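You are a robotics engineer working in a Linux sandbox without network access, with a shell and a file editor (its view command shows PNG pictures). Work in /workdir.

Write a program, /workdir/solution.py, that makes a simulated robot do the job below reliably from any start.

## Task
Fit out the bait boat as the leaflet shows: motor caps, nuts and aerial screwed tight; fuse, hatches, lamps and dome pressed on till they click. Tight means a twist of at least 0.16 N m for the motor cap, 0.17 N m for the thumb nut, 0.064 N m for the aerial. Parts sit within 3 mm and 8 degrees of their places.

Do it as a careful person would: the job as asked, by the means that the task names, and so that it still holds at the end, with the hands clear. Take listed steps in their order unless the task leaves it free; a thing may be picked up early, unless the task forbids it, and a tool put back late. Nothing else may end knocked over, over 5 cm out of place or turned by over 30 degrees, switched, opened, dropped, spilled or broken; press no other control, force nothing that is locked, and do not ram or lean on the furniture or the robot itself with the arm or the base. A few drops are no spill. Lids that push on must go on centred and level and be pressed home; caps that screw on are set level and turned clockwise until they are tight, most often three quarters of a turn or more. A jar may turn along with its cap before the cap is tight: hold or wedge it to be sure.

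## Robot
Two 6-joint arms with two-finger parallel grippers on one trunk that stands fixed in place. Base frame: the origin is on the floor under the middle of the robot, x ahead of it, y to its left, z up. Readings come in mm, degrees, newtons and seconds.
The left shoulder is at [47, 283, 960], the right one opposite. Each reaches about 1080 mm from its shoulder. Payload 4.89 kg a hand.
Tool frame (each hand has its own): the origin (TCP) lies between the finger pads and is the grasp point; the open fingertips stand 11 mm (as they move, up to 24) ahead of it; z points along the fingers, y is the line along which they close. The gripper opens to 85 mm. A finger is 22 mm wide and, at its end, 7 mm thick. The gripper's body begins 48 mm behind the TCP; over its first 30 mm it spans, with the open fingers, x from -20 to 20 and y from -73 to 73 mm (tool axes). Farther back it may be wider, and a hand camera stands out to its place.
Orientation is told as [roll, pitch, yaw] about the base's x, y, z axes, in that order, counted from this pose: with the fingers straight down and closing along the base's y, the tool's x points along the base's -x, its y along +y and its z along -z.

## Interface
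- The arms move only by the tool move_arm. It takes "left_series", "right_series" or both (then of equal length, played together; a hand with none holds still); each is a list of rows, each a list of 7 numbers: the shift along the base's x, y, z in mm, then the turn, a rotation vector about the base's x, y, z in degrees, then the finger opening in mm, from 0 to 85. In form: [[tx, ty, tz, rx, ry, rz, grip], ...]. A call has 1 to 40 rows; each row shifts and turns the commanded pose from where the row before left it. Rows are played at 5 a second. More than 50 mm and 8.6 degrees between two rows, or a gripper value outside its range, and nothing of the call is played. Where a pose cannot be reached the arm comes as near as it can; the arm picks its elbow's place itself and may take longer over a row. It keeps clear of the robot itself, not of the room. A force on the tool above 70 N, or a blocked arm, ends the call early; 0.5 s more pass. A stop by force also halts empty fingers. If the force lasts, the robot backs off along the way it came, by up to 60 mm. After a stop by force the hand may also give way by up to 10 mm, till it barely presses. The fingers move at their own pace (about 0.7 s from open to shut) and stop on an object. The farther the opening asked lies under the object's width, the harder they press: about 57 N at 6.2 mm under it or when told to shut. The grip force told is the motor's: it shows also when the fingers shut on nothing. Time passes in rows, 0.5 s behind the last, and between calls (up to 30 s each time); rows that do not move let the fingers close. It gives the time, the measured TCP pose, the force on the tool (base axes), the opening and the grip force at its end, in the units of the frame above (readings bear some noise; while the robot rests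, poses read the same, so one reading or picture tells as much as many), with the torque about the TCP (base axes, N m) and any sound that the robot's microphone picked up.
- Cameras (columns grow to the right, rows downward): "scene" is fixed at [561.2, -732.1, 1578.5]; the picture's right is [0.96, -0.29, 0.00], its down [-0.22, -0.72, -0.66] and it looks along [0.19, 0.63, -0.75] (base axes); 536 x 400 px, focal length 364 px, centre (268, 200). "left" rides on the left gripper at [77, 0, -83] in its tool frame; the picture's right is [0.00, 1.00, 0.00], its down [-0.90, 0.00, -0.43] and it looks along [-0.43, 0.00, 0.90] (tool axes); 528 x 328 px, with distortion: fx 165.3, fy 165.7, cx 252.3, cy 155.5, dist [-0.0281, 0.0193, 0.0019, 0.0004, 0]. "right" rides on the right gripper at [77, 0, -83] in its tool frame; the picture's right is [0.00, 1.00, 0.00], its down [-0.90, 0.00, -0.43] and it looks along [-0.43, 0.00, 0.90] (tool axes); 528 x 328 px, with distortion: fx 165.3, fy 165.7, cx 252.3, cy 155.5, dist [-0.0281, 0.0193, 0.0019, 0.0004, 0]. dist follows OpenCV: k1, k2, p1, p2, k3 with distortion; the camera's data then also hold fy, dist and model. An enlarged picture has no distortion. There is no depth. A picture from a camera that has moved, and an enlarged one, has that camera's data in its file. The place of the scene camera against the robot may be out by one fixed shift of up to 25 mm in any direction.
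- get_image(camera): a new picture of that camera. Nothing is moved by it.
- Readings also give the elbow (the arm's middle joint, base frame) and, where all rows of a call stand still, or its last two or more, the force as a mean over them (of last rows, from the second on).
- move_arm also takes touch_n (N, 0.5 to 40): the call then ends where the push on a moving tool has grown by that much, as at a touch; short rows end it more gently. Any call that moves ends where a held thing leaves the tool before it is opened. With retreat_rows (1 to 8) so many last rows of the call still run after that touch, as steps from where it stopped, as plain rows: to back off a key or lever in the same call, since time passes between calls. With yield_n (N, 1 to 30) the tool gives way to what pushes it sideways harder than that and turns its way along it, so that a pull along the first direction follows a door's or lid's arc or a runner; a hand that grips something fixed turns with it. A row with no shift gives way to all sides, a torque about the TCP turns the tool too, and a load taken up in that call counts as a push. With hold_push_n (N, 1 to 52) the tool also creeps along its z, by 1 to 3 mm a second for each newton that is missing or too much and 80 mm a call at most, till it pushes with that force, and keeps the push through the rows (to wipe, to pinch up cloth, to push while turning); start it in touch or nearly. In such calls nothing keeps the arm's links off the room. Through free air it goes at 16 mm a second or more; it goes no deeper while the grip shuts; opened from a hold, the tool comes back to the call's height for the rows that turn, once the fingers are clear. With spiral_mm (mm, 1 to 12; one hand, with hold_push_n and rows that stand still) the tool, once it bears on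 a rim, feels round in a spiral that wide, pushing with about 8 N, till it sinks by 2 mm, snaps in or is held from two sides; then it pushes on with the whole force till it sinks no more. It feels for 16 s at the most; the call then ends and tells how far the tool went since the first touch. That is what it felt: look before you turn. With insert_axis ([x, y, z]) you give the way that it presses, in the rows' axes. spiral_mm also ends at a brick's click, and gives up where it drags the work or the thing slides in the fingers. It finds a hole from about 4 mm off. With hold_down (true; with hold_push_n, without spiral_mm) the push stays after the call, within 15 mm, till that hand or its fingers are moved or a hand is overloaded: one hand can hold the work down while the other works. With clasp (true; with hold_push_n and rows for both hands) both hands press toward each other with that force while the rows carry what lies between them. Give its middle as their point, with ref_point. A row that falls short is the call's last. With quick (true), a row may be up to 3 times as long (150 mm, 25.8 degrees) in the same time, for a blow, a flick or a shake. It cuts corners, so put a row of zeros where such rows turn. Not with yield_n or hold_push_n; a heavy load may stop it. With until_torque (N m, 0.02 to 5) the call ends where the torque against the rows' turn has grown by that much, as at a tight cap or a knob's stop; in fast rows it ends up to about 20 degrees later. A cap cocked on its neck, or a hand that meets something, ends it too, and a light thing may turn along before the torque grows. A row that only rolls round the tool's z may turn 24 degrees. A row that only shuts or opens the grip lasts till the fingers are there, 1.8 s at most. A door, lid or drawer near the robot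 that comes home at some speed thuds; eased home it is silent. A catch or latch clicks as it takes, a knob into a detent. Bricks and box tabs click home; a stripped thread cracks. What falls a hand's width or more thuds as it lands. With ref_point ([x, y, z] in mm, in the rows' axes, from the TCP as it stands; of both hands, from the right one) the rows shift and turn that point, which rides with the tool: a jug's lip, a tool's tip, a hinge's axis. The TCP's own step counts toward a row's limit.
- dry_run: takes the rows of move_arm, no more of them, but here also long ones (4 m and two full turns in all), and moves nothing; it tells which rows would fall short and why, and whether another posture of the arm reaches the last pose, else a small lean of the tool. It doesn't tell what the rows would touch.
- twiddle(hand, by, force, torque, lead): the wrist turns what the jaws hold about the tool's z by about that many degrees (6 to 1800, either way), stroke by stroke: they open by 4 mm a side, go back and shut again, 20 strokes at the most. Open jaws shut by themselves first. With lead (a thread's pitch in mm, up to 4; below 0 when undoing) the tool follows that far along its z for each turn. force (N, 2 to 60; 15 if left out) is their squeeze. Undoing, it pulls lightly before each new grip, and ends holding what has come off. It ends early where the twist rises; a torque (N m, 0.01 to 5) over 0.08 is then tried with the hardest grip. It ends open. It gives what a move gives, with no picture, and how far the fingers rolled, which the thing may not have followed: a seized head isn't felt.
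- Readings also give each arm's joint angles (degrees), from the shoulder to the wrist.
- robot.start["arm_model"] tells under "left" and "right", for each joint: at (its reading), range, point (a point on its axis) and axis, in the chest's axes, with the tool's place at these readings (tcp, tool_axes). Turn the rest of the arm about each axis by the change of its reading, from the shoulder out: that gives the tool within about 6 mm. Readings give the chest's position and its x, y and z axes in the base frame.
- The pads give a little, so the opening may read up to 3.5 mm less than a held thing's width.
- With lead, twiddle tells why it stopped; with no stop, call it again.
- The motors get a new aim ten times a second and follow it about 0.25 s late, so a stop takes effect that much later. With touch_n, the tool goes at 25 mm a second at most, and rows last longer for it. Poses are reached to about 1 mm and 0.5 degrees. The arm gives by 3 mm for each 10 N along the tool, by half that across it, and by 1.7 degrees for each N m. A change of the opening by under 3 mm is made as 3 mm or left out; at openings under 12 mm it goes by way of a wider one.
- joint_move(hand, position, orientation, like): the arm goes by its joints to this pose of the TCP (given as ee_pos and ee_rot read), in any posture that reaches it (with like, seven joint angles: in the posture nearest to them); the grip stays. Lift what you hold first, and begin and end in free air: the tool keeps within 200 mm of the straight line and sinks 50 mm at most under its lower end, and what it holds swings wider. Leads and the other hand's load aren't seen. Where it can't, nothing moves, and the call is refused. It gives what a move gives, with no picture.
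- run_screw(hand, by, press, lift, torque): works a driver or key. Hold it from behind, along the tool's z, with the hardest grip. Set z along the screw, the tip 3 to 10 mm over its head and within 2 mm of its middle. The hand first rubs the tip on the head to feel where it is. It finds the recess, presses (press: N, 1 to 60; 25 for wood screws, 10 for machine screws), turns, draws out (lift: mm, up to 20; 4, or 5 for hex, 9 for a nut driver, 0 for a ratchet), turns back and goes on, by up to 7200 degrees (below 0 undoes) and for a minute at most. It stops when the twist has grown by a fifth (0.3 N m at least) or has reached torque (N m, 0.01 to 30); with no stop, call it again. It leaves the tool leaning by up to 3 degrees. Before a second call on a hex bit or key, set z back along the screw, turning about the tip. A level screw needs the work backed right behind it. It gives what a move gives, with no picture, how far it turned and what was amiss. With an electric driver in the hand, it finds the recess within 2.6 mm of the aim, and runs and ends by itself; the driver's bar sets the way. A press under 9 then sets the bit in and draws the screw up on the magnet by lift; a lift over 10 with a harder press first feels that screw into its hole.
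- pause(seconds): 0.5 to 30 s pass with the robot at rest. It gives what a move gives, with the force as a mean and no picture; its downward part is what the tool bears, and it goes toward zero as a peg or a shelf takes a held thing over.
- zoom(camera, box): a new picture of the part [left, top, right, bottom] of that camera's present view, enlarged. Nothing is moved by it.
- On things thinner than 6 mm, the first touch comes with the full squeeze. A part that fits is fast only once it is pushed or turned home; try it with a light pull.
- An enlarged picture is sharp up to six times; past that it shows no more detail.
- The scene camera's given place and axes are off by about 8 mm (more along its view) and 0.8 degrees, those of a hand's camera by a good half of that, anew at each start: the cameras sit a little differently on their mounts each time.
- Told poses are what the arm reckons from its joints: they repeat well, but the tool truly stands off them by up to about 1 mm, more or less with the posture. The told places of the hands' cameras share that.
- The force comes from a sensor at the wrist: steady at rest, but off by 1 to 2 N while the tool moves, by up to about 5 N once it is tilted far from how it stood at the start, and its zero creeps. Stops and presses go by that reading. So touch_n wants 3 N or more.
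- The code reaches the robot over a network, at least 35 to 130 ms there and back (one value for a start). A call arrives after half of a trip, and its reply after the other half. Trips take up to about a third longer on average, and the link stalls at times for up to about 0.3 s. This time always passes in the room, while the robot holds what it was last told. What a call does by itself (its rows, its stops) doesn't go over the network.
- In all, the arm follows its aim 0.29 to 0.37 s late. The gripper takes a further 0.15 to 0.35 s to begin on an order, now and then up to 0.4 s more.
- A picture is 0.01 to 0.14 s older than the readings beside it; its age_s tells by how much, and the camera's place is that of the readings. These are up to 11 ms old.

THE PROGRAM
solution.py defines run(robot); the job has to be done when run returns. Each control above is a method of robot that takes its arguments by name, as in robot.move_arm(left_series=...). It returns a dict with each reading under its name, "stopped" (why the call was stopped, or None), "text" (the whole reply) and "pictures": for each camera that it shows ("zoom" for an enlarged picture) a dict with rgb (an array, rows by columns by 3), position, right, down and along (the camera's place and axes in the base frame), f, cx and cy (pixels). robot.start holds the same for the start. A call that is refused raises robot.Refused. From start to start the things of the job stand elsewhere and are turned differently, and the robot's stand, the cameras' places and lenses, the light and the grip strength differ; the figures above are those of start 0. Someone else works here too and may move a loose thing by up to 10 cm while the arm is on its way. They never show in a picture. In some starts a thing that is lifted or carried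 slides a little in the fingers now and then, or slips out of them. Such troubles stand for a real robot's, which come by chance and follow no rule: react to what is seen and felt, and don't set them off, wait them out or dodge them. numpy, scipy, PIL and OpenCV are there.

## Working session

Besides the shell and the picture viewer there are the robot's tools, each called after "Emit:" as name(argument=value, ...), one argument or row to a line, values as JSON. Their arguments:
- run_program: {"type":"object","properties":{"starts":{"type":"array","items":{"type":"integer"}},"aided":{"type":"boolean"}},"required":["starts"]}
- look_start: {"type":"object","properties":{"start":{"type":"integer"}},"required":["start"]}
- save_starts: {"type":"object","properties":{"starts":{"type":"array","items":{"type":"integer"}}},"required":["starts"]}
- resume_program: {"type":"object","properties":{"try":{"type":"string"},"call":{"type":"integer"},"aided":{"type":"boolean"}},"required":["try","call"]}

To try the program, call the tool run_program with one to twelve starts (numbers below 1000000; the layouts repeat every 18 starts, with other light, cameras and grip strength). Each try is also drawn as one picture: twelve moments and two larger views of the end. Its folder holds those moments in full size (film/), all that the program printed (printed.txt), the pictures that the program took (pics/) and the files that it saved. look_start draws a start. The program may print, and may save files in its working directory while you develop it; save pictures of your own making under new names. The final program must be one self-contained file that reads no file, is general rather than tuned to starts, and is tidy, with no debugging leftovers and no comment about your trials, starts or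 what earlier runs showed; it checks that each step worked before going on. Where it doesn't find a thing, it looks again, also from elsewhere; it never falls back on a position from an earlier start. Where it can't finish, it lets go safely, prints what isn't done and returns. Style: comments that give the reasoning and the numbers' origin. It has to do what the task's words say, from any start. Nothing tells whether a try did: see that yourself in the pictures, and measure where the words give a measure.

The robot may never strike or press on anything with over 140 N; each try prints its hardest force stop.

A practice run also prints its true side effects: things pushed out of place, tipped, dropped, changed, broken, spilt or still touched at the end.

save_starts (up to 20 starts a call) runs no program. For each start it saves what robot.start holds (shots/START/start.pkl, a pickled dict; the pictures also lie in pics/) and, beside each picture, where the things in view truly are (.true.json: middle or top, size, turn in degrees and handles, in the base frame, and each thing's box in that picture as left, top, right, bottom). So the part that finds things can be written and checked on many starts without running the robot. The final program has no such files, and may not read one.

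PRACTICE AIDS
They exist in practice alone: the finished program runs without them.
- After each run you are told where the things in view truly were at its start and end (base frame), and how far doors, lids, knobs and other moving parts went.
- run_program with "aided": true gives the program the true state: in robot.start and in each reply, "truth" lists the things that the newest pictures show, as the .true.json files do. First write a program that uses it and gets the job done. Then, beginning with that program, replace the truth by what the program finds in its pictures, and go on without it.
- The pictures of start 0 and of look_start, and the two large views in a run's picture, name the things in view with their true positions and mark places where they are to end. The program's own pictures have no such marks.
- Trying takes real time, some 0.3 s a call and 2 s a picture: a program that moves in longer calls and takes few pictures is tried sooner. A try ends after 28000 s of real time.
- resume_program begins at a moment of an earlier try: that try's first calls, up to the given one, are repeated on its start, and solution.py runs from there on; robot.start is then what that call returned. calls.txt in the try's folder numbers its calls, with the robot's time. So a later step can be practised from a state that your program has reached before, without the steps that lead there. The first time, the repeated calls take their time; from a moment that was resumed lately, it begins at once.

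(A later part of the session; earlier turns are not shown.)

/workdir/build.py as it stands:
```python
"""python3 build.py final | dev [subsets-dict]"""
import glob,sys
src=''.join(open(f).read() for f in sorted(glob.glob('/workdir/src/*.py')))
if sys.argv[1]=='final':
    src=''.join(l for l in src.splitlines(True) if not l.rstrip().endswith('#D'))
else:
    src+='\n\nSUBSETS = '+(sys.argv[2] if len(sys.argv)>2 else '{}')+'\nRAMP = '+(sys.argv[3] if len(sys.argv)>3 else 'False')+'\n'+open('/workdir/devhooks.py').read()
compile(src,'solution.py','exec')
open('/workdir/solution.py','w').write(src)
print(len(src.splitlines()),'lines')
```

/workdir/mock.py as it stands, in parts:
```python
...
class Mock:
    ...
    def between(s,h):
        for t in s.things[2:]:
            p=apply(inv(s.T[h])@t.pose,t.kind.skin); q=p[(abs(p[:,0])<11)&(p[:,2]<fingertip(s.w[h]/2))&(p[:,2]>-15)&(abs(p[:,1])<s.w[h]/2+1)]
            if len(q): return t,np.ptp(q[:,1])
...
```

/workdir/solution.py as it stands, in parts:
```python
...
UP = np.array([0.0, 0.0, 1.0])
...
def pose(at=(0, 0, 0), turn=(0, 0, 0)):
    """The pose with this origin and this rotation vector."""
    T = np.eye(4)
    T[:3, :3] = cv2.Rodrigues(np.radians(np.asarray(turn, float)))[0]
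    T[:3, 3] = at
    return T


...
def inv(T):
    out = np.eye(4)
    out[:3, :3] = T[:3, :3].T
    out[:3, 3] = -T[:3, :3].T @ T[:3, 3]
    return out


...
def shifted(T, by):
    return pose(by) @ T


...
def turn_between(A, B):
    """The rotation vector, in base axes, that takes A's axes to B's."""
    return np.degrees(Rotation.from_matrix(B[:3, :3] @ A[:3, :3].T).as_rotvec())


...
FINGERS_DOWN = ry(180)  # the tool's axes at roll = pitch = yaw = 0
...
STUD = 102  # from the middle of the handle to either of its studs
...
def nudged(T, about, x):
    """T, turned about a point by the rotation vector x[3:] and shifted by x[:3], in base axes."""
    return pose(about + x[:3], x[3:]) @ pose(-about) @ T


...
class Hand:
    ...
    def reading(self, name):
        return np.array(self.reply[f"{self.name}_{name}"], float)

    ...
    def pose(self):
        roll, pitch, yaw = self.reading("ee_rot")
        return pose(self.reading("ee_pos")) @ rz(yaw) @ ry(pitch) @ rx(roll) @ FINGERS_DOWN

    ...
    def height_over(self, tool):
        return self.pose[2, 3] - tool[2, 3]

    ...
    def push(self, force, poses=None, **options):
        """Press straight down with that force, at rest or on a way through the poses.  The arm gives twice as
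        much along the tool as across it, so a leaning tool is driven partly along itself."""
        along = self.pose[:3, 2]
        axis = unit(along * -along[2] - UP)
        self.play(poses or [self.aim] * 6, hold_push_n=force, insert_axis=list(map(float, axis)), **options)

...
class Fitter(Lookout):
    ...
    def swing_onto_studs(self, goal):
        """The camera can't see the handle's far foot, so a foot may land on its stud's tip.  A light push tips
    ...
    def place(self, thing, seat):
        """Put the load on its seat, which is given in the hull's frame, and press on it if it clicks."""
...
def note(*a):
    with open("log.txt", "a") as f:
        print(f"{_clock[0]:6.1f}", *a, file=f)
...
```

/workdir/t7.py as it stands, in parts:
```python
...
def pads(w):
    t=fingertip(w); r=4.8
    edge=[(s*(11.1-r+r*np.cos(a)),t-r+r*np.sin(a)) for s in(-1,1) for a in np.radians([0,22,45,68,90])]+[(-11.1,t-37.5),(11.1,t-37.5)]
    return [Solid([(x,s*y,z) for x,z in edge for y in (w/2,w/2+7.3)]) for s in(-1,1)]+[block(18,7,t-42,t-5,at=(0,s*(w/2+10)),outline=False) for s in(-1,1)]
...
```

```bash
cd /workdir; for r in 5412 1801 38 45; do echo == $r; grep "INJ\|swing\|swung\|touched\|TROUBLE\|MOVE\|on seat\|heard\|load" runs/022_start$r/log.txt | cut -c1-200; done
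```

```text
== 5412
  71.2 MOVE handle right cost 0.3 to seat lean 0 0 [545.37  72.88 778.  ]
 119.6 load [ 0.16  0.96  0.16  0.62  0.08 -0.14] 0.9
 119.6 INJECTED 0 -3 0
 123.5 touched [ 0.13 -0.84 17.41] [ 0.29  0.41 -0.06] entry 20.0 [-0.5 -1.6 -0.2] True
 125.4 swing [ 0.13 -1.44 16.71] [0.59 0.21 0.04] [-1.1 -5.8  5.4] [ 0.14 -0.01  0.02]
 131.2 swing [ 0.33 -0.54  3.11] [ 0.1   0.01 -0.36] [ 2.1 -1.2  0.8] [-0.2  -0.06 -0.19]
 136.9 swing [ 0.13 -0.34 -0.79] [-0.11  0.21 -0.36] [0.6 0.1 5.9] [-0.15  0.14 -0.2 ]
 138.8 swung [ 0.23 -0.34 -0.79] [-0.11  0.21 -0.26] [0.7 0.6 2.9]
 143.4 on seat handle [-0.47 -0.35 -0.76] [ 0.36 -0.33  0.29] 0.91
 143.4 MOVE handle right cost 0.3 to seat lean 0 0 [714.06  24.56 882.28]
 156.2 load [-0.01  0.67  0.62  0.71 -0.42 -0.3 ] 0.89
 156.2 INJECTED 0 5.5 0
 160.4 touched [ 0.69 -0.17 18.48] [0.12 0.33 0.07] entry 20.0 [0.  0.  0.4] True
 162.3 swing [ 0.49 -0.47 17.68] [0.51 0.22 0.08] [ 0.3 -2.6  4.5] [ 0.21 -0.03  0.03]
 168.0 swing [ 1.39 -0.77 17.08] [ 0.31  0.12 -0.72] [ 0.2 -2.5  5.3] [ 0.25 -0.12 -0.16]
 173.7 swing [ 1.69 -1.27 16.28] [ 0.21  0.12 -0.82] [ 1.3 -5.7  5.4] [ 0.27 -0.02 -0.23]
 181.4 swung [ 1.19 -0.87 16.68] [-0.29  0.24 -0.43] [ 0.2 -2.9  2.5]
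 183.0 load [-0.56  1.17  0.08  0.35  0.25  0.04] 0.81
 183.0 load [-2.34  1.11  1.64  0.49 -1.14  0.15] 0.92
 188.6 touched [ 0.06  1.2  -1.9 ] [-0.38 -0.25  0.19] entry 20.0 [ 0.2 -0.6  1.4] True
 193.1 on seat handle [-0.17 -0.47 -0.52] [ 0.08 -0.35  0.21] 0.91
 193.1 MOVE handle right cost 0.3 to seat lean 0 0 [714.18  24.7  882.  ]
 205.6 load [-0.09  1.03  0.48  0.46 -0.3   0.06] 0.88
 205.6 INJECTED 0 0 -3.5
 210.2 touched [-0.7   1.97 14.79] [-0.32 -0.21  0.07] entry 20.0 [ 0.2  2.3 -0.9] True
 212.1 swing [-0.6   2.17 13.99] [-0.32 -0.41  0.07] [0.1 5.6 6.1] [-0.35  0.03 -0.06]
 217.8 swing [-0.7  -0.23  0.19] [0.39 0.18 0.27] [-1.2 -1.3  5.4] [0.07 0.18 0.18]
 219.8 swung [-0.6  -0.13  0.69] [0.09 0.18 0.37] [-1.5  1.4  1.3]
 224.3 on seat handle [-0.18 -0.43 -0.77] [ 0.3  -0.35 -0.36] 0.91
 224.3 MOVE handle right cost 0.3 to seat lean 0 0 [713.89  24.62 882.02]
 238.2 load [ 0.42  0.85  0.44  0.66 -0.09 -0.12] 0.89
 238.2 INJECTED 1.2 2.5 0
 242.5 touched [-0.12 -0.07 16.5 ] [ 0.48  0.07 -0.25] entry 20.0 [ 0.4 -0.3  1.4] True
 244.4 swing [ 0.08 -0.47 16.  ] [ 0.68  0.16 -0.15] [-0.5 -1.6  4.1] [0.16 0.06 0.06]
 250.1 swing [-0.02  0.73 -0.5 ] [-0.13 -0.32 -0.04] [1.  2.1 5. ] [-0.43 -0.05  0.11]
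 252.0 swung [-0.32  0.13 -0.5 ] [-0.13 -0.32  0.26] [ 2.7 -0.7  0.7]
 256.6 on seat handle [-0.4  -0.71 -1.  ] [ 0.01 -0.3  -0.38] 0.9
== 1801
  73.8 MOVE handle right cost 0.3 to seat lean 0 0 [504.07  41.13 779.48]
 124.7 load [ 0.92 -1.12  0.19 -0.35  0.33 -0.04] 0.93
 124.7 INJECTED 0 -3 0
 129.2 touched [-0.44  0.87 15.39] [-0.24  0.02  0.29] entry 20.0 [-0.3  1.9 -0.2] True
 131.2 swing [-0.34  1.07 15.19] [-0.34  0.02  0.19] [-1.   3.5  5.6] [-0.12  0.12 -0.05]
 137.0 swing [-0.44 -0.63  2.19] [ 0.46  0.43 -0.41] [-1.3 -0.6  4.9] [ 0.36  0.08 -0.23]
 142.8 swing [ 0.06 -0.13 -0.11] [ 0.36  0.13 -0.31] [-1.5  0.3  6.5] [ 0.08  0.05 -0.27]
 144.8 swung [ 0.16 -0.13 -0.01] [ 0.26  0.13 -0.21] [-0.8  0.   2.7]
 149.6 on seat handle [-0.45  0.62 -0.23] [ 0.16 -0.53  0.47] 0.97
 149.6 MOVE handle right cost 0.3 to seat lean 0 0 [715.48 -24.92 883.42]
 163.4 load [-0.48 -1.02 -0.02 -0.02 -0.01 -0.18] 0.91
 163.4 INJECTED 0 5.5 0
 168.3 touched [ 0.02  1.67 15.79] [-0.01 -0.26  0.03] entry 20.0 [0.  1.7 0.5] True
 170.2 swing [-0.08  1.97 15.39] [-0.21 -0.35  0.03] [-0.1  4.1  4.9] [-0.08  0.03 -0.02]
 176.0 swing [-0.38  1.97 14.99] [-0.29  0.15 -0.67] [-1.3  5.9  4.8] [-0.32  0.08 -0.23]
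 181.8 swing [-0.28  2.17 14.69] [-0.29  0.15 -0.57] [-2.2  6.6  6.6] [-0.34  0.03 -0.24]
 189.6 swung [-0.48  2.27 14.59] [-0.01 -0.26 -0.37] [-0.6  4.7  2.3]
 191.3 load [-1.37 -1.41  0.24 -0.1  -0.72 -0.25] 0.83
 196.8 touched [ 0.27  0.35 -0.28] [0.82 0.07 0.25] entry 20.0 [0.1 0.  1.4] True
 201.6 on seat handle [ 0.15  0.51 -0.33] [ 0.16 -0.32  0.32] 0.95
 201.6 MOVE handle right cost 0.3 to seat lean 0 0 [715.85 -24.75 883.32]
 215.1 load [-0.43 -1.   -0.07 -0.45  0.4   0.02] 0.94
 215.1 INJECTED 0 0 -3.5
 219.1 touched [ 0.62 -0.21 19.05] [-0.08 -0.07 -0.24] entry 20.0 [-0.4  0.1  0.1] True
 221.1 swing [ 0.52 -1.01 17.95] [ 0.42 -0.07 -0.14] [-0.8 -1.4  5.7] [ 0.38  0.08 -0.2 ]
 226.9 swing [ 1.22 -1.41 17.05] [ 0.41 -0.18 -0.44] [ 0.3 -3.2  5.4] [ 0.28  0.04 -0.25]
 232.7 swing [ 1.22 -1.81 16.65] [ 0.41 -0.38 -0.64] [ 1.  -5.5  5.6] [ 0.24 -0.05 -0.2 ]
 240.5 swung [ 0.52 -1.41 16.75] [-0.08 -0.17 -0.14] [-0.5 -3.   1.2]
 242.2 load [ 1.39 -1.28 -0.29  0.11  1.31 -0.22] 0.91
 247.7 touched [0.21 0.32 0.01] [-0.67 -0.39  0.34] entry 20.0 [-0.3  0.   1.8] True
 252.4 on seat handle [ 0.3  -0.03 -0.24] [-0.37 -0.4   0.27] 0.94
 252.4 MOVE handle right cost 0.3 to seat lean 0 0 [715.54 -25.22 883.15]
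 266.9 load [-0.48 -0.94  0.07 -0.51 -0.36  0.17] 0.91
 266.9 INJECTED 1.2 2.5 0
 271.4 touched [-0.18  0.84 16.95] [-0.13  0.25 -0.28] entry 20.0 [-0.6  1.9 -1.2] True
 273.4 swing [-0.18  1.24 15.85] [-0.43  0.25 -0.38] [-0.6  4.1  5.2] [-0.34  0.13 -0.09]
 279.2 swing [-0.58 -0.66 -0.25] [ 0.27  0.25 -0.28] [-1.3 -0.2  6.5] [0.07 0.14 0.03]
 281.2 swung [-0.58 -0.36  0.05] [ 0.07  0.35 -0.18] [-0.7  0.6  0.9]
 285.9 on seat handle [-0.02 -0.1  -0.76] [-0.05 -0.33 -0.31] 0.98
== 38
  72.7 MOVE handle right cost 0.3 to seat lean 0 0 [520.12  14.49 779.07]
 123.8 load [-0.95  0.07 -0.11 -0.37  0.28  0.38] 0.93
 123.8 INJECTED 0 3 0
 128.4 touched [-0.1   0.66 16.84] [-0.16  0.17 -0.31] entry 20.0 [ 0.5  1.8 -1. ] True
 130.3 swing [-0.2   0.96 16.34] [-0.36 -0.03 -0.31] [-0.8  4.7  5.8] [-0.34 -0.12 -0.09]
 136.1 swing [-0.7  -0.84  0.74] [ 0.54  0.26 -0.31] [-0.5 -0.4  4.4] [0.28 0.02 0.14]
 138.0 swung [-0.7  -0.04  1.34] [ 0.14  0.27 -0.21] [-0.4  0.5  0.9]
 142.6 on seat handle [-0.26  0.02 -0.67] [-0.04 -0.34 -0.39] 0.94
 142.6 MOVE handle right cost 0.3 to seat lean 0 0 [715.49 -25.11 883.07]
 155.8 load [ 0.28 -0.22  0.36 -0.01 -0.32 -0.04] 0.91
 155.8 INJECTED 0 -4.5 0
 160.1 touched [-0.06  0.55 17.5 ] [-0.26  0.12  0.08] entry 20.0 [ 0.8  1.8 -0.5] True
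 162.0 swing [ 0.14  0.75 17.3 ] [-0.36  0.12  0.08] [-0.8  3.6  5.2] [-0.27  0.12  0.  ]
 167.8 swing [-0.06  0.95 17.1 ] [-0.36 -0.18 -0.22] [-0.4  3.9  5.4] [-0.43  0.17 -0.22]
 173.5 swing [-0.36  1.15 16.8 ] [-0.26 -0.17 -0.42] [-0.9  4.   5.1] [-0.37  0.12 -0.17]
 181.1 swung [-0.16  1.15 16.7 ] [-0.06 -0.07 -0.12] [0.3 4.4 1.4]
 182.8 load [-1.36 -0.11  0.6   0.14 -1.14 -0.06] 0.95
 188.4 touched [-0.13 -0.05 -0.6 ] [ 0.67 -0.23 -0.13] entry 20.0 [-0.8 -0.2  2.5] True
 193.0 on seat handle [-0.18  0.68 -0.12] [ 0.27 -0.26 -0.13] 0.97
 193.0 MOVE handle right cost 0.3 to seat lean 0 0 [715.4  -25.1  882.94]
 206.3 load [-0.75 -0.21 -0.03  0.45  0.29 -0.19] 0.91
 206.3 INJECTED 2.6 0 0
 210.7 touched [ 1.04  0.44 19.66] [ 0.24  0.09 -0.03] entry 20.0 [0.9 0.  1.5] True
 212.6 swing [ 0.74  0.44 19.66] [0.34 0.09 0.07] [-0.2 -0.3  5.4] [-0.14  0.04  0.01]
 218.3 swing [ 1.04 -0.36 19.66] [ 0.14  0.09 -0.33] [1.4 0.2 4.4] [ 0.01 -0.03  0.04]
 224.1 swing [ 0.94  0.34 19.76] [ 0.14 -0.01 -0.23] [1.2 0.  5.4] [ 0.11 -0.07 -0.02]
 231.8 swung [ 0.84  0.44 19.96] [-0.06  0.19 -0.23] [ 0.5 -0.4  1.6]
 233.5 load [ 0.12 -0.58  0.13  0.66  0.09 -0.37] 0.9
 238.8 touched [ 0.14  0.01 -0.23] [-0.06 -0.09  0.07] entry 20.0 [-0.3 -0.2  0.8] True
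 243.2 on seat handle [-0.42 -0.33 -0.51] [-0.23 -0.37 -0.34] 0.94
 243.2 MOVE handle right cost 0.3 to seat lean 0 0 [715.38 -25.07 882.94]
 256.5 load [-0.74 -0.12 -0.19 -0.39  0.31  0.23] 0.93
 256.5 INJECTED 0 0 3
 261.0 touched [-0.36  0.22 19.13] [-0.23  0.07  0.12] entry 20.0 [ 0.7 -0.7 -0.3] True
 262.9 swing [ 0.04 -0.88 17.73] [0.37 0.08 0.22] [-0.5 -2.1  6.3] [0.26 0.02 0.05]
 268.7 swing [ 0.64 -0.38  1.33] [-0.13 -0.13 -0.58] [ 3.4 -0.4  1.2] [-0.21 -0.29 -0.29]
 274.4 swing [ 0.54  0.02 -0.17] [-0.33 -0.03 -0.18] [ 0.7 -0.5  4.6] [-0.08 -0.1  -0.26]
 276.3 swung [ 0.54 -0.18 -0.17] [-0.33 -0.03 -0.18] [ 1.2 -0.2  2.7]
 280.9 on seat handle [-0.09  0.16 -0.11] [ 0.19 -0.54  0.65] 0.95
== 45
  73.5 MOVE handle right cost 0.3 to seat lean 0 0 [505.96  47.16 778.33]
 125.2 load [ 0.55 -0.75  0.17  0.05  0.15 -0.07] 0.88
 125.2 INJECTED 0 -3 0
 129.8 touched [-0.27  0.86 17.56] [-0.08  0.13 -0.14] entry 20.0 [-0.5  1.  -0.5] True
 131.8 swing [ 0.13  1.26 16.66] [-0.38  0.13 -0.14] [-0.4  4.7  5.7] [-0.34  0.04  0.02]
 137.7 swing [-0.37  0.36  1.76] [ 0.32  0.24 -0.44] [-1.3  0.2  2.4] [ 0.17  0.03 -0.06]
 143.5 swing [ 0.03  0.76 -0.34] [ 0.42  0.14 -0.34] [-1.4  2.   6.1] [ 0.2   0.04 -0.12]
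 145.5 swung [-0.07  0.56 -0.14] [ 0.32  0.24 -0.24] [-0.9  0.2  2.3]
 150.4 on seat handle [ 0.22  0.26 -0.7 ] [-0.19 -0.23  0.36] 0.96
 150.4 MOVE handle right cost 0.3 to seat lean 0 0 [714.45  74.87 882.62]
 163.8 load [-0.42 -0.41  0.16 -0.4  -0.01  0.16] 0.91
 163.8 INJECTED 0 5.5 0
 168.6 touched [ 0.38  1.44 15.98] [-0.65  0.    0.02] entry 20.0 [ 0.1  2.6 -0.6] True
 170.7 swing [ 0.38  1.24 15.98] [-0.45 -0.   -0.08] [-1.2  3.7  5.1] [-0.25  0.   -0.07]
 176.5 swing [-0.32  0.14  0.88] [0.46 0.28 0.42] [-0.6  0.   4.7] [ 0.2  -0.01  0.3 ]
 178.5 swung [-0.32  0.34  1.28] [0.26 0.18 0.42] [-0.4  0.7  1.4]
 183.2 on seat handle [ 0.1   0.12 -0.37] [ 0.23 -0.31 -0.43] 0.93
 183.2 MOVE handle right cost 0.3 to seat lean 0 0 [714.61  74.84 882.47]
 197.2 load [-0.31 -0.46  0.13 -0.51  0.16  0.19] 0.92
 197.2 INJECTED 0 0 -3.5
 201.6 touched [-0.23 -0.08 18.48] [ 0.14 -0.2  -0.16] entry 20.0 [-0.2  0.3  0.4] True
 203.6 swing [ 0.07 -0.58 17.68] [ 0.54 -0.21 -0.06] [-1.3 -1.6  4.8] [0.17 0.16 0.08]
 209.4 swing [-0.13  0.82  0.08] [-0.26 -0.2  -0.46] [-1.5  0.6  7. ] [-0.18  0.07  0.07]
 211.5 swung [-0.13  0.72  0.08] [-0.16 -0.1  -0.36] [ 0.1 -0.4  0.7]
 216.3 on seat handle [-0.12  0.31 -0.59] [ 0.12 -0.25 -0.43] 0.96
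 216.3 MOVE handle right cost 0.3 to seat lean 0 0 [714.73  74.92 882.33]
 229.8 load [ 0.09 -0.43  0.33 -0.28 -0.23  0.14] 0.89
 229.8 INJECTED 1.2 2.5 0
 234.5 touched [ 1.23 -0.39 18.72] [ 0.25 -0.11 -0.23] entry 20.0 [ 0.  -1.9  1.6] True
 236.5 swing [ 1.13 -0.49 18.52] [ 0.25 -0.21 -0.24] [ 1.  -2.2  5.5] [-0.05 -0.17 -0.07]
 242.3 swing [ 0.93  0.61 -0.08] [-0.25  0.1  -0.13] [-0.2 -0.8  5.5] [-0.37 -0.04 -0.05]
 244.3 swung [ 0.63  0.51 -0.08] [-0.25  0.1  -0.03] [1.3 1.  2.2]
 249.2 on seat handle [-0.46  0.4  -0.29] [ 0.27 -0.27 -0.26] 0.95
```

```bash
cd /workdir; ls runs | cut -d_ -f1 | uniq -c | tr '\n' ' '; echo; for r in runs/02[12]_* runs/00[1-6]_*; do echo $r $(stat -c %y $r/calls.txt | cut -c12-19) $(ls -tr $r/pics | head -1 | xargs -I{} stat -c %y $r/pics/{} | cut -c12-19) $(tail -1 $r/calls.txt | cut -c1-40); done | head -40; cat ed.py
```

```text
      1 002       1 003       1 004       1 006       4 007       4 008       2 009      12 010       4 011       4 012       4 013       4 014       4 015       4 016       4 017       4 018       4 019       4 020       4 021       4 022 
runs/021_start1801 00:00:00 00:00:00 803 2557.7 s move_arm
runs/021_start3608 00:00:00 00:00:00 686 1707.8 s move_arm
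runs/021_start5412 00:00:00 00:00:00 894 3768.7 s move_arm
runs/021_start7217 00:00:00 00:00:00 690 1639.7 s move_arm
runs/022_start1801 00:00:00 00:00:00 124 291.9 s move_arm
runs/022_start38 00:00:00 00:00:00 124 287.1 s move_arm
runs/022_start45 00:00:00 00:00:00 110 255.5 s move_arm
runs/022_start5412 00:00:00 00:00:00 117 262.2 s move_arm
runs/002_start1 00:00:00
runs/003_start1 00:00:00 7 1.4 s zoom
runs/004_start1 00:00:00 14 13.2 s zoom
runs/006_start1 00:00:00 66 82.1 s zoom
def sub(f,a,b):
    f='/workdir/src/'+f+'.py' if '/' not in f and '.' not in f else f
    s=open(f).read(); assert s.count(a)==1,(f,a,s.count(a)); open(f,'w').write(s.replace(a,b))
def between(f,a,b,new):
    f='/workdir/src/'+f+'.py' if '/' not in f and '.' not in f else f
    s=open(f).read(); assert s.count(a)==1,(f,a,s.count(a)); i=s.index(a); j=s.index(b,i) if b else len(s); open(f,'w').write(s[:i]+new+s[j:])stat: cannot statx 'runs/002_start1/calls.txt': No such file or directory
tail: cannot open 'runs/002_start1/calls.txt' for reading: No such file or directory
ls: cannot access 'runs/003_start1/pics': No such file or directory
ls: cannot access 'runs/004_start1/pics': No such file or directory
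ls: cannot access 'runs/006_start1/pics': No such file or directory
```

View /workdir/runs/022_start5412/film.png

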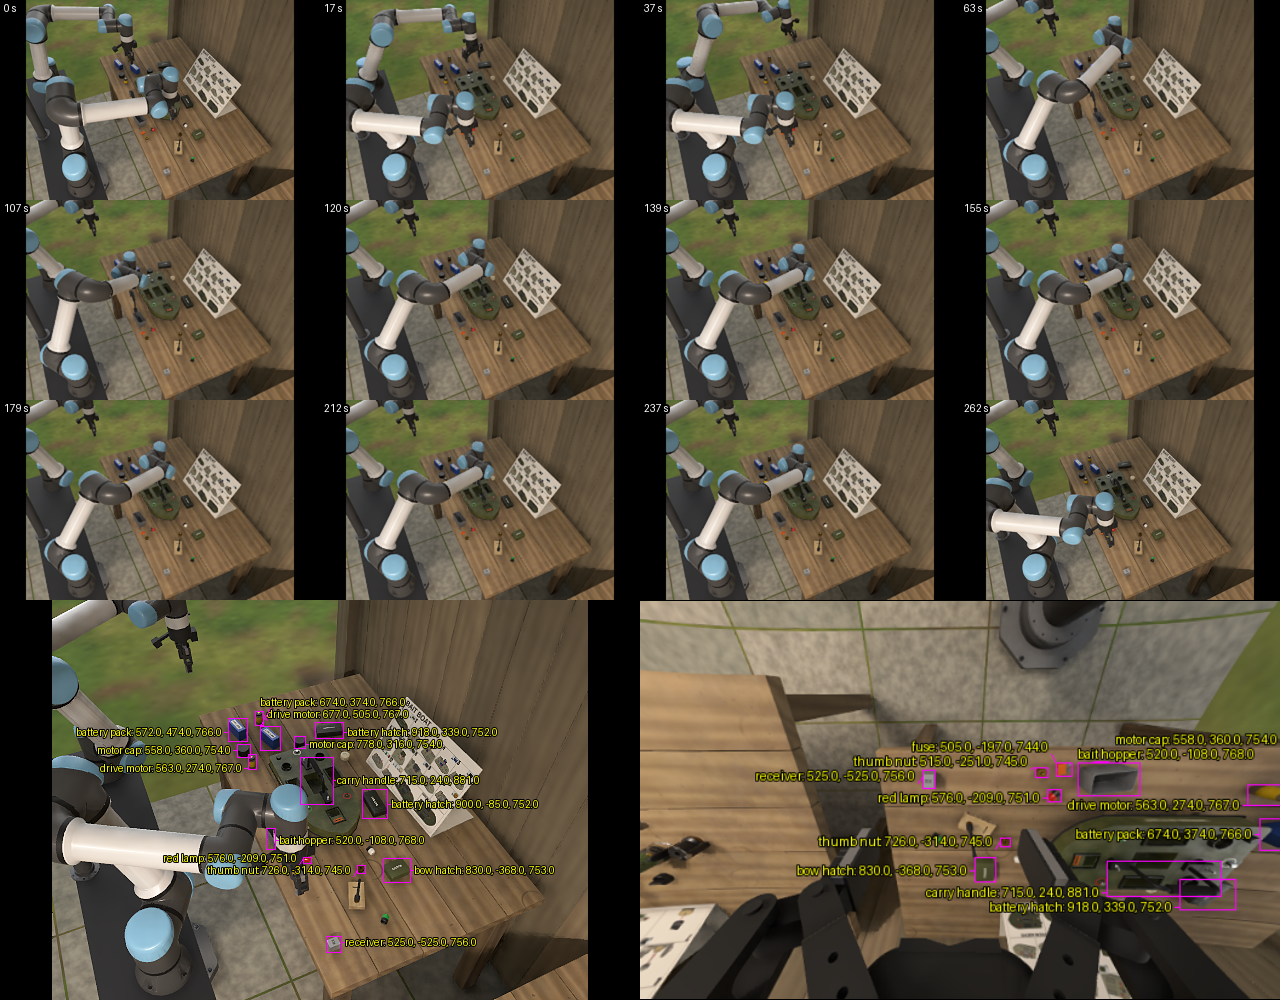

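```bash
cd /workdir; cat > e21.py <<'EOF'
from ed import *
between('g_work','    def swing_onto_studs','    def place(self','''    def swing_onto_studs(self, goal):
        """The camera can't see the handle's far foot, so a foot may land on its stud's tip.  A light push tips
        the other foot onto its own stud, and the torque tells which is which.  Swung round that stud in ever wider
        loops, the foot finds its own; a hard push would twist the bar between the pads."""
        hand, unloaded = self.hand, self.hand.reading("torque")
        if hand.height_over(goal) < 3:
            return
        hand.push(6)
        for wider in (1, 1.4, 1.8):
            note("swing", (hand.pose - goal)[:3, 3], turn_between(goal, hand.pose), hand.reading("force"), hand.reading("torque") - unloaded)  #D
            if hand.height_over(goal) < 1:
                break
            handle = hand.pose @ hand.held
            to_caught = handle[:3, 0] * np.sign(np.cross(handle[:3, 0], UP) @ (hand.reading("torque") - unloaded))
            # At first the foot goes 1 mm along and 4 mm across; once it is on its stud, that only eases it down.
            size = wider if hand.height_over(goal) > 8 else 1
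            loop = [size * np.r_[np.cos(a) * to_caught, 0, 0, np.degrees(4 * np.sin(a) / (2 * STUD))]
                    for a in np.linspace(0, 2 * np.pi, 21)]
            hand.push(6, [nudged(hand.aim, handle[:3, 3] - STUD * to_caught, x) for x in loop] + [hand.aim] * 4)
        hand.push(2)
        note("swung", (hand.pose - goal)[:3, 3], turn_between(goal, hand.pose), hand.reading("force"))  #D

''')
EOF
python3 e21.py; python3 build.py final; awk 'length>120' solution.py; python3 -m pyflakes solution.py 2>&1 | head; export OMP_NUM_THREADS=1; (timeout 500 python3 mock.py 4 slip=3,7 > o1.txt 2>&1 &); cat > t72.py <<'EOF'
exec(open('/workdir/solution.py').read())
class R:
    class Refused(Exception): pass
    def __init__(s): s.T=pose((715,20,915),(0,0,88))@FINGERS_DOWN; s.n=0; s.start=s.r()
    def r(s):
        d=dict(stopped=None,text='')
        d.update(right_ee_pos=s.T[:3,3],right_ee_rot=Rotation.from_matrix((s.T@inv(FINGERS_DOWN))[:3,:3]).as_euler('xyz',degrees=True),right_grip_width=17,right_torque=[0.3*(s.n>0),0,0]); return d
    def move_arm(s,right_series,**o):
        s.n+=1; a=np.array(right_series); print(len(a),np.abs(a[:,:6]).max(0).round(2),np.abs(a[:,:6].cumsum(0)).max(0).round(2),a[:,:6].sum(0).round(3),o); return s.r()
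f=Fitter.__new__(Fitter); f.hand=h=Hand(R(),'right'); h.held=inv(pose((0,0,66))@FINGERS_DOWN)
f.swing_onto_studs(shifted(h.pose,-17*UP))
EOF
python3 t72.py; sleep 170; cat o1.txt
```

```text
2183 lines
python3.13: No module named pyflakes
6 [0. 0. 0. 0. 0. 0.] [0. 0. 0. 0. 0. 0.] [0. 0. 0. 0. 0. 0.] {'hold_push_n': 6, 'insert_axis': [2.136977846428578e-18, 6.119503887030809e-17, -1.0]}
25 [0.62 1.   0.   0.   0.   0.35] [2.   1.   0.   0.   0.   1.12] [0. 0. 0. 0. 0. 0.] {'hold_push_n': 6, 'insert_axis': [2.136977846428578e-18, 6.119503887030809e-17, -1.0]}
25 [0.87 1.4  0.   0.   0.   0.49] [2.8  1.4  0.   0.   0.   1.57] [ 0.  0.  0.  0. -0. -0.] {'hold_push_n': 6, 'insert_axis': [2.136977846428578e-18, 6.119503887030809e-17, -1.0]}
25 [1.12 1.8  0.   0.   0.   0.62] [3.6  1.8  0.   0.   0.   2.02] [ 0.  0.  0.  0.  0. -0.] {'hold_push_n': 6, 'insert_axis': [2.136977846428578e-18, 6.119503887030809e-17, -1.0]}
6 [0. 0. 0. 0. 0. 0.] [0. 0. 0. 0. 0. 0.] [0. 0. 0. 0. 0. 0.] {'hold_push_n': 2, 'insert_axis': [2.136977846428578e-18, 6.119503887030809e-17, -1.0]}
motor cap: the motor cap slipped out of the fingers
motor cap: it doesn't go onto its seat
motor cap: it doesn't go onto its seat
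motor cap: the motor cap slipped out of the fingers
motor cap: it doesn't go onto its seat
motor cap: it has landed the other way up
The boat is fitted out.
sim 1171 real 166 pictures 154
```

```bash
cd /workdir; cp solution.py final_v2.py; rm -rf src_v2; cp -r src src_v2; grep -c "#D\|note(" solution.py
```

```text
0
```

Emit:
run_program(
  starts=[9004,10805,12613,14415],
)

```text
start 9004: the program ran to its end; ended at 1446 s after 582 calls; force stops 0; side effects: none; picture: runs/023_start9004/film.png
truly, at the start (base frame, mm): drive motor middle [906.0, 260.0, 767.0], turned -157.0 degrees; battery pack middle [647.0, 576.0, 766.0], turned 53.0 degrees; drive motor middle [761.0, 373.0, 767.0], turned 124.0 degrees; battery pack middle [701.0, 483.0, 766.0], turned -3.0 degrees; receiver middle [926.0, -44.0, 756.0], turned 172.0 degrees; bait hopper middle [587.0, 16.0, 768.0], turned -95.0 degrees; carry handle middle [616.0, 222.0, 777.0], turned 90.0 degrees; motor cap middle [777.0, 613.0, 754.0], turned 75.0 degrees; battery hatch middle [834.0, 459.0, 752.0], turned -90.0 degrees; thumb nut middle [833.0, -235.0, 745.0], turned -72.0 degrees; motor cap middle [617.0, 392.0, 754.0], turned 33.0 degrees; battery hatch middle [928.0, -286.0, 752.0], turned 124.0 degrees; thumb nut middle [571.0, -269.0, 745.0], turned -109.0 degrees; fuse middle [583.0, -147.0, 744.0], turned -125.0 degrees; bow hatch middle [758.0, -376.0, 753.0], turned 35.0 degrees; red lamp middle [638.0, -209.0, 751.0], turned -174.0 degrees
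truly, at the end (base frame, mm): battery pack middle [838.0, 124.0, 826.0], turned 90.0 degrees; drive motor middle [700.0, 235.0, 829.0], turned -26.0 degrees; battery pack middle [692.0, 124.0, 826.0], turned 91.0 degrees; receiver middle [765.0, -27.0, 836.0], turned -90.0 degrees; bait hopper middle [764.0, 124.0, 826.0], turned -90.0 degrees; carry handle middle [765.0, 125.0, 881.0], turned 90.0 degrees; motor cap middle [831.0, 235.0, 847.0], turned -42.0 degrees; battery hatch middle [838.0, 125.0, 845.0], turned -90.0 degrees; thumb nut middle [765.0, 23.0, 857.0], turned -160.0 degrees; motor cap middle [699.0, 235.0, 847.0], turned 67.0 degrees; battery hatch middle [692.0, 125.0, 845.0], turned -90.0 degrees; thumb nut middle [765.0, 227.0, 857.0], turned 140.0 degrees; fuse middle [766.0, -59.0, 836.0], turned -90.0 degrees; bow hatch middle [765.0, -40.0, 845.0], turned -90.0 degrees; red lamp middle [839.0, 25.0, 847.0], turned -91.0 degrees; green lamp middle [691.0, 25.0, 847.0], turned 120.0 degrees
The boat is fitted out.

start 10805: the program ran to its end; ended at 1606 s after 649 calls; force stops 0; side effects: none; picture: runs/023_start10805/film.png
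truly, at the start (base frame, mm): drive motor middle [616.0, 301.0, 767.0], turned -81.0 degrees; battery pack middle [699.0, 317.0, 766.0], turned -87.0 degrees; drive motor middle [672.0, 403.0, 767.0], turned 127.0 degrees; battery pack middle [866.0, 262.0, 766.0], turned 12.0 degrees; receiver middle [825.0, -326.0, 756.0], turned -172.0 degrees; bait hopper middle [535.0, -180.0, 768.0], turned -90.0 degrees; carry handle middle [569.0, 57.0, 777.0], turned -88.0 degrees; motor cap middle [606.0, 227.0, 754.0], turned -95.0 degrees; battery hatch middle [768.0, 305.0, 752.0], turned -94.0 degrees; thumb nut middle [763.0, -304.0, 745.0], turned -170.0 degrees; motor cap middle [614.0, 488.0, 754.0], turned 121.0 degrees; battery hatch middle [756.0, -429.0, 752.0], turned -81.0 degrees; thumb nut middle [581.0, -467.0, 745.0], turned -114.0 degrees; fuse middle [885.0, -191.0, 744.0], turned 123.0 degrees; bow hatch middle [544.0, -573.0, 753.0], turned 169.0 degrees; red lamp middle [498.0, -359.0, 751.0], turned 172.0 degrees
truly, at the end (base frame, mm): drive motor middle [781.0, 85.0, 829.0], turned -21.0 degrees; battery pack middle [788.0, -26.0, 826.0], turned 90.0 degrees; drive motor middle [649.0, 84.0, 829.0], turned -23.0 degrees; battery pack middle [642.0, -24.0, 826.0], turned 90.0 degrees; receiver middle [715.0, -177.0, 836.0], turned 89.0 degrees; bait hopper middle [715.0, -25.0, 826.0], turned 90.0 degrees; carry handle middle [714.0, -24.0, 881.0], turned -91.0 degrees; motor cap middle [781.0, 85.0, 847.0], turned 90.0 degrees; battery hatch middle [787.0, -25.0, 845.0], turned -90.0 degrees; thumb nut middle [715.0, 77.0, 857.0], turned -44.0 degrees; motor cap middle [649.0, 85.0, 847.0], turned 146.0 degrees; battery hatch middle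 [641.0, -25.0, 845.0], turned 90.0 degrees; thumb nut middle [714.0, -127.0, 857.0], turned 146.0 degrees; fuse middle [715.0, -209.0, 836.0], turned 90.0 degrees; bow hatch middle [714.0, -190.0, 845.0], turned 90.0 degrees; red lamp middle [788.0, -125.0, 847.0], turned -119.0 degrees
battery: the battery slipped out of the fingers
battery: the battery slipped out of the fingers
white lamp: it isn't where it was seen
The boat is fitted out.

start 12613: the program ran to its end; ended at 1554 s after 616 calls; force stops 0; side effects: none; picture: runs/023_start12613/film.png
truly, at the start (base frame, mm): drive motor middle [543.0, 385.0, 767.0], turned -53.0 degrees; battery pack middle [620.0, 364.0, 766.0], turned 134.0 degrees; drive motor middle [505.0, 316.0, 767.0], turned -149.0 degrees; battery pack middle [659.0, 465.0, 766.0], turned 31.0 degrees; receiver middle [874.0, -263.0, 756.0], turned -18.0 degrees; bait hopper middle [475.0, -123.0, 768.0], turned -40.0 degrees; carry handle middle [464.0, 89.0, 777.0], turned -88.0 degrees; motor cap middle [460.0, 244.0, 754.0], turned -177.0 degrees; battery hatch middle [859.0, 334.0, 752.0], turned -126.0 degrees; thumb nut middle [658.0, -452.0, 745.0], turned 84.0 degrees; motor cap middle [476.0, 380.0, 754.0], turned -4.0 degrees; battery hatch middle [677.0, -315.0, 752.0], turned 7.0 degrees; thumb nut middle [526.0, -534.0, 745.0], turned -179.0 degrees; fuse middle [560.0, -264.0, 744.0], turned -160.0 degrees; bow hatch middle [460.0, -419.0, 753.0], turned 92.0 degrees; red lamp middle [466.0, -327.0, 751.0], turned 129.0 degrees
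truly, at the end (base frame, mm): drive motor middle [599.0, 134.0, 829.0], turned 113.0 degrees; battery pack middle [593.0, 25.0, 826.0], turned -90.0 degrees; drive motor middle [731.0, 136.0, 829.0], turned 47.0 degrees; battery pack middle [737.0, 26.0, 826.0], turned 90.0 degrees; receiver middle [666.0, -127.0, 836.0], turned -89.0 degrees; bait hopper middle [666.0, 25.0, 826.0], turned -90.0 degrees; carry handle middle [665.0, 26.0, 881.0], turned -90.0 degrees; motor cap middle [598.0, 135.0, 847.0], turned -128.0 degrees; battery hatch middle [738.0, 26.0, 845.0], turned -90.0 degrees; thumb nut middle [664.0, 127.0, 857.0], turned -42.0 degrees; motor cap middle [730.0, 136.0, 847.0], turned -121.0 degrees; battery hatch middle [592.0, 25.0, 845.0], turned 90.0 degrees; thumb nut middle [665.0, -77.0, 857.0], turned 94.0 degrees; fuse middle [667.0, -159.0, 837.0], turned 90.0 degrees; bow hatch middle [666.0, -140.0, 845.0], turned -90.0 degrees; red lamp middle [739.0, -74.0, 847.0], turned -101.0 degrees
motor: the fingers didn't close on it as they should
motor: it isn't where it was seen
The boat is fitted out.

start 14415: the program ran to its end; ended at 1498 s after 633 calls; force stops 0; side effects: none; picture: runs/023_start14415/film.png
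truly, at the start (base frame, mm): drive motor middle [887.0, 274.0, 767.0], turned -169.0 degrees; battery pack middle [609.0, 363.0, 766.0], turned -99.0 degrees; drive motor middle [517.0, 319.0, 767.0], turned 17.0 degrees; battery pack middle [909.0, 360.0, 766.0], turned 40.0 degrees; receiver middle [902.0, -45.0, 756.0], turned 102.0 degrees; bait hopper middle [525.0, -47.0, 768.0], turned 179.0 degrees; carry handle middle [516.0, 159.0, 777.0], turned -94.0 degrees; motor cap middle [649.0, 500.0, 754.0], turned 163.0 degrees; battery hatch middle [738.0, 411.0, 752.0], turned -83.0 degrees; thumb nut middle [675.0, -257.0, 745.0], turned -107.0 degrees; motor cap middle [526.0, 383.0, 754.0], turned -81.0 degrees; battery hatch middle [822.0, -354.0, 752.0], turned 172.0 degrees; thumb nut middle [546.0, -172.0, 745.0], turned 59.0 degrees; fuse middle [572.0, -449.0, 744.0], turned -151.0 degrees; bow hatch middle [664.0, -426.0, 753.0], turned 92.0 degrees; red lamp middle [768.0, -249.0, 751.0], turned -107.0 degrees
truly, at the end (base frame, mm): drive motor middle [650.0, 135.0, 829.0], turned 56.0 degrees; battery pack middle [788.0, 24.0, 826.0], turned -90.0 degrees; drive motor middle [782.0, 134.0, 829.0], turned 79.0 degrees; battery pack middle [643.0, 25.0, 826.0], turned 90.0 degrees; receiver middle [716.0, -127.0, 836.0], turned -90.0 degrees; bait hopper middle [717.0, 26.0, 826.0], turned 89.0 degrees; carry handle middle [715.0, 26.0, 881.0], turned -90.0 degrees; motor cap middle [781.0, 135.0, 847.0], turned 137.0 degrees; battery hatch middle [788.0, 25.0, 845.0], turned -90.0 degrees; thumb nut middle [715.0, 127.0, 857.0], turned -89.0 degrees; motor cap middle [649.0, 135.0, 847.0], turned 170.0 degrees; battery hatch middle [642.0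, 25.0, 845.0], turned 90.0 degrees; thumb nut middle [715.0, -77.0, 857.0], turned -20.0 degrees; bow hatch middle [715.0, -140.0, 845.0], turned -90.0 degrees; red lamp middle [789.0, -75.0, 847.0], turned -105.0 degrees; green lamp middle [641.0, -75.0, 847.0], turned 96.0 degrees
motor: it isn't where it was seen
motor cap: the motor cap slipped out of the fingers
The boat is fitted out.
```

```bash
cd /workdir; ls runs/023_start9004 runs/023_start9004/film; cat runs/023_start9004/printed.txt; tail -3 runs/023_start9004/calls.txt; ls runs/023_start9004/pics | tail -4
```

```text
runs/023_start9004:
calls.txt
film
film.png
pics
printed.txt
solution.py

runs/023_start9004/film:
00_0s.png
01_49s.png
02_120s.png
03_179s.png
04_251s.png
05_361s.png
06_461s.png
07_635s.png
08_867s.png
09_1071s.png
10_1260s.png
11_1446s.png
The boat is fitted out.
580 1438.4 s move_arm
581 1439.5 s move_arm
582 1446.1 s move_arm
630_zoom.json
630_zoom.png
631_zoom.json
631_zoom.png
```

View /workdir/runs/023_start9004/film.png

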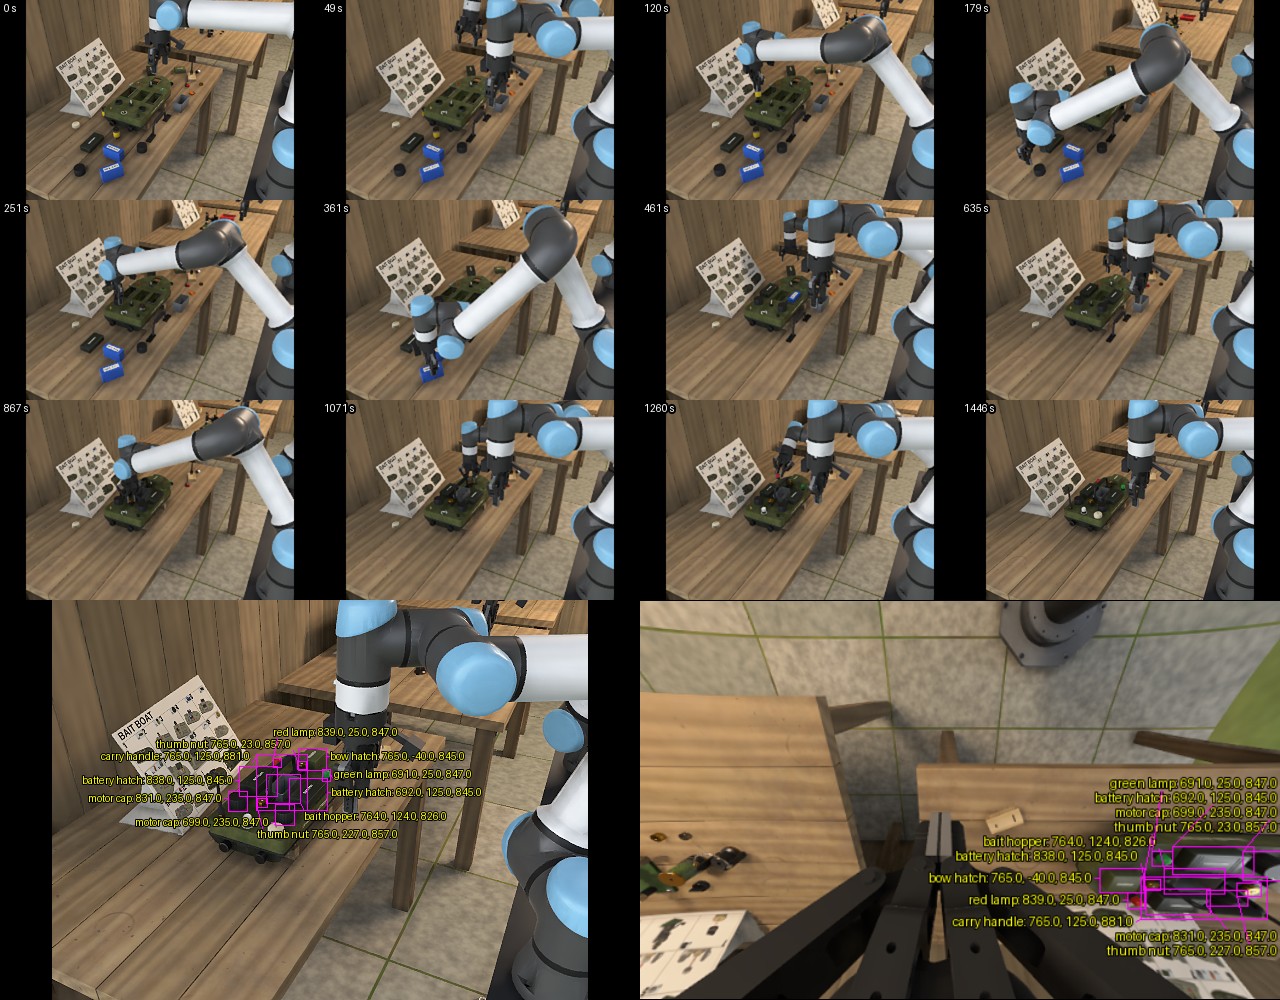

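View /workdir/runs/023_start10805/film.png

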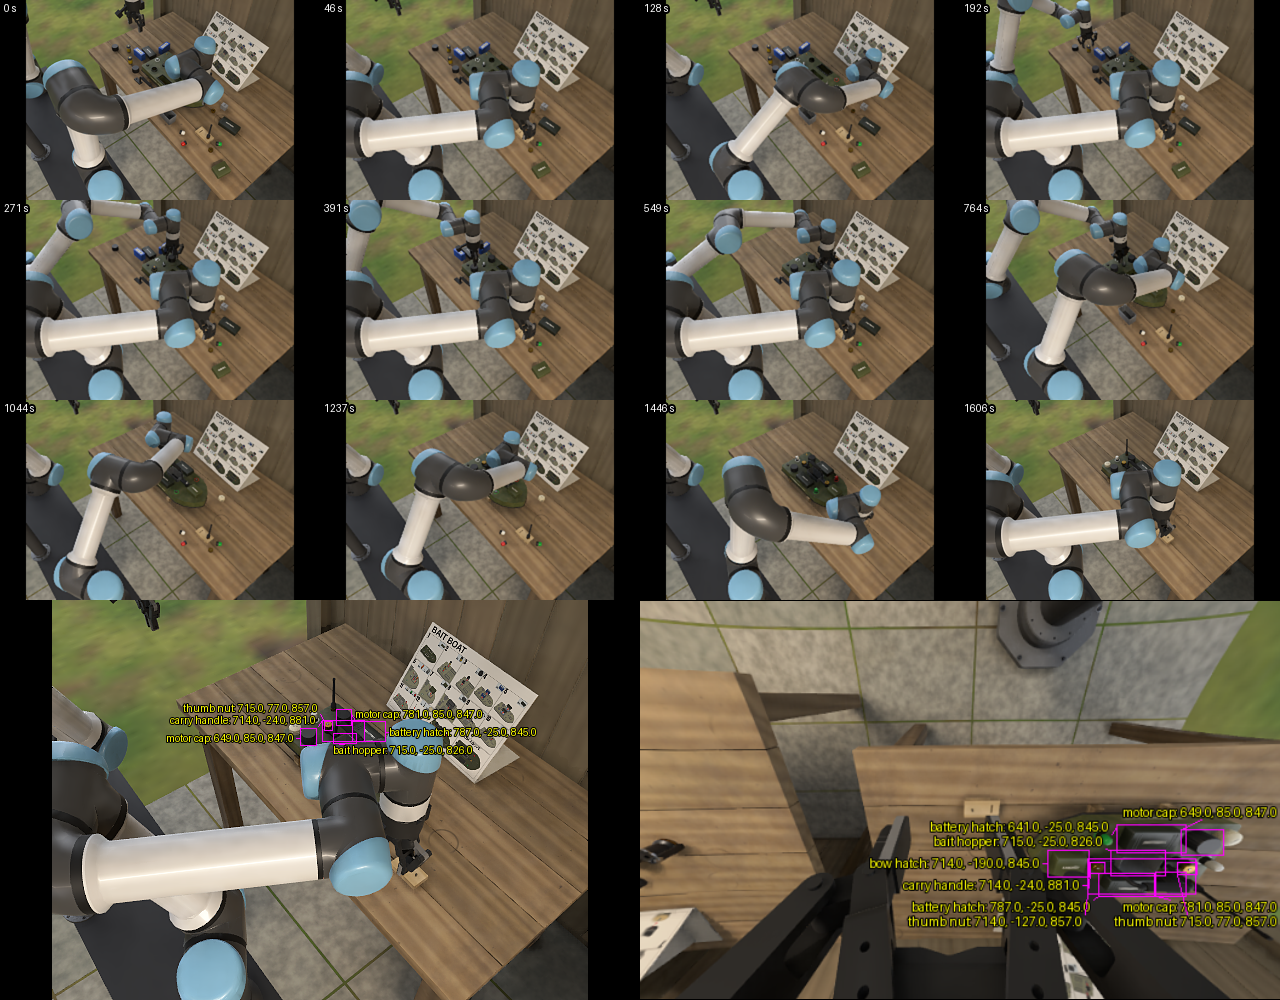

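```bash
cd /workdir; cat > endsheet.py <<'EOF'
import sys,glob
from PIL import Image
import numpy as np, cv2
rows=[]
for run in sys.argv[1:]:
    P=sorted(glob.glob(f'runs/{run}/pics/*_zoom.png'),key=lambda f:int(f.split('/')[-1].split('_')[0]))
    last=sorted(glob.glob(f'runs/{run}/film/*.png'))[-1]
    ims=[Image.open(f).convert('RGB').resize((480,298),Image.LANCZOS) for f in P[-3:-2]+P[-1:]]
    F=Image.open(last).convert('RGB'); ims.append(F.resize((int(298*F.width/F.height),298),Image.LANCZOS))
    row=np.hstack([np.array(i) for i in ims]); row=(255*(row/255)**.75).astype(np.uint8)
    cv2.putText(row,run,(5,18),0,.6,(255,255,0),2); rows.append(row)
Image.fromarray(np.vstack(rows)).save('v/a.png')
EOF
python3 endsheet.py 023_start9004 023_start10805 023_start12613 023_start14415
```

```text
(no output)
```

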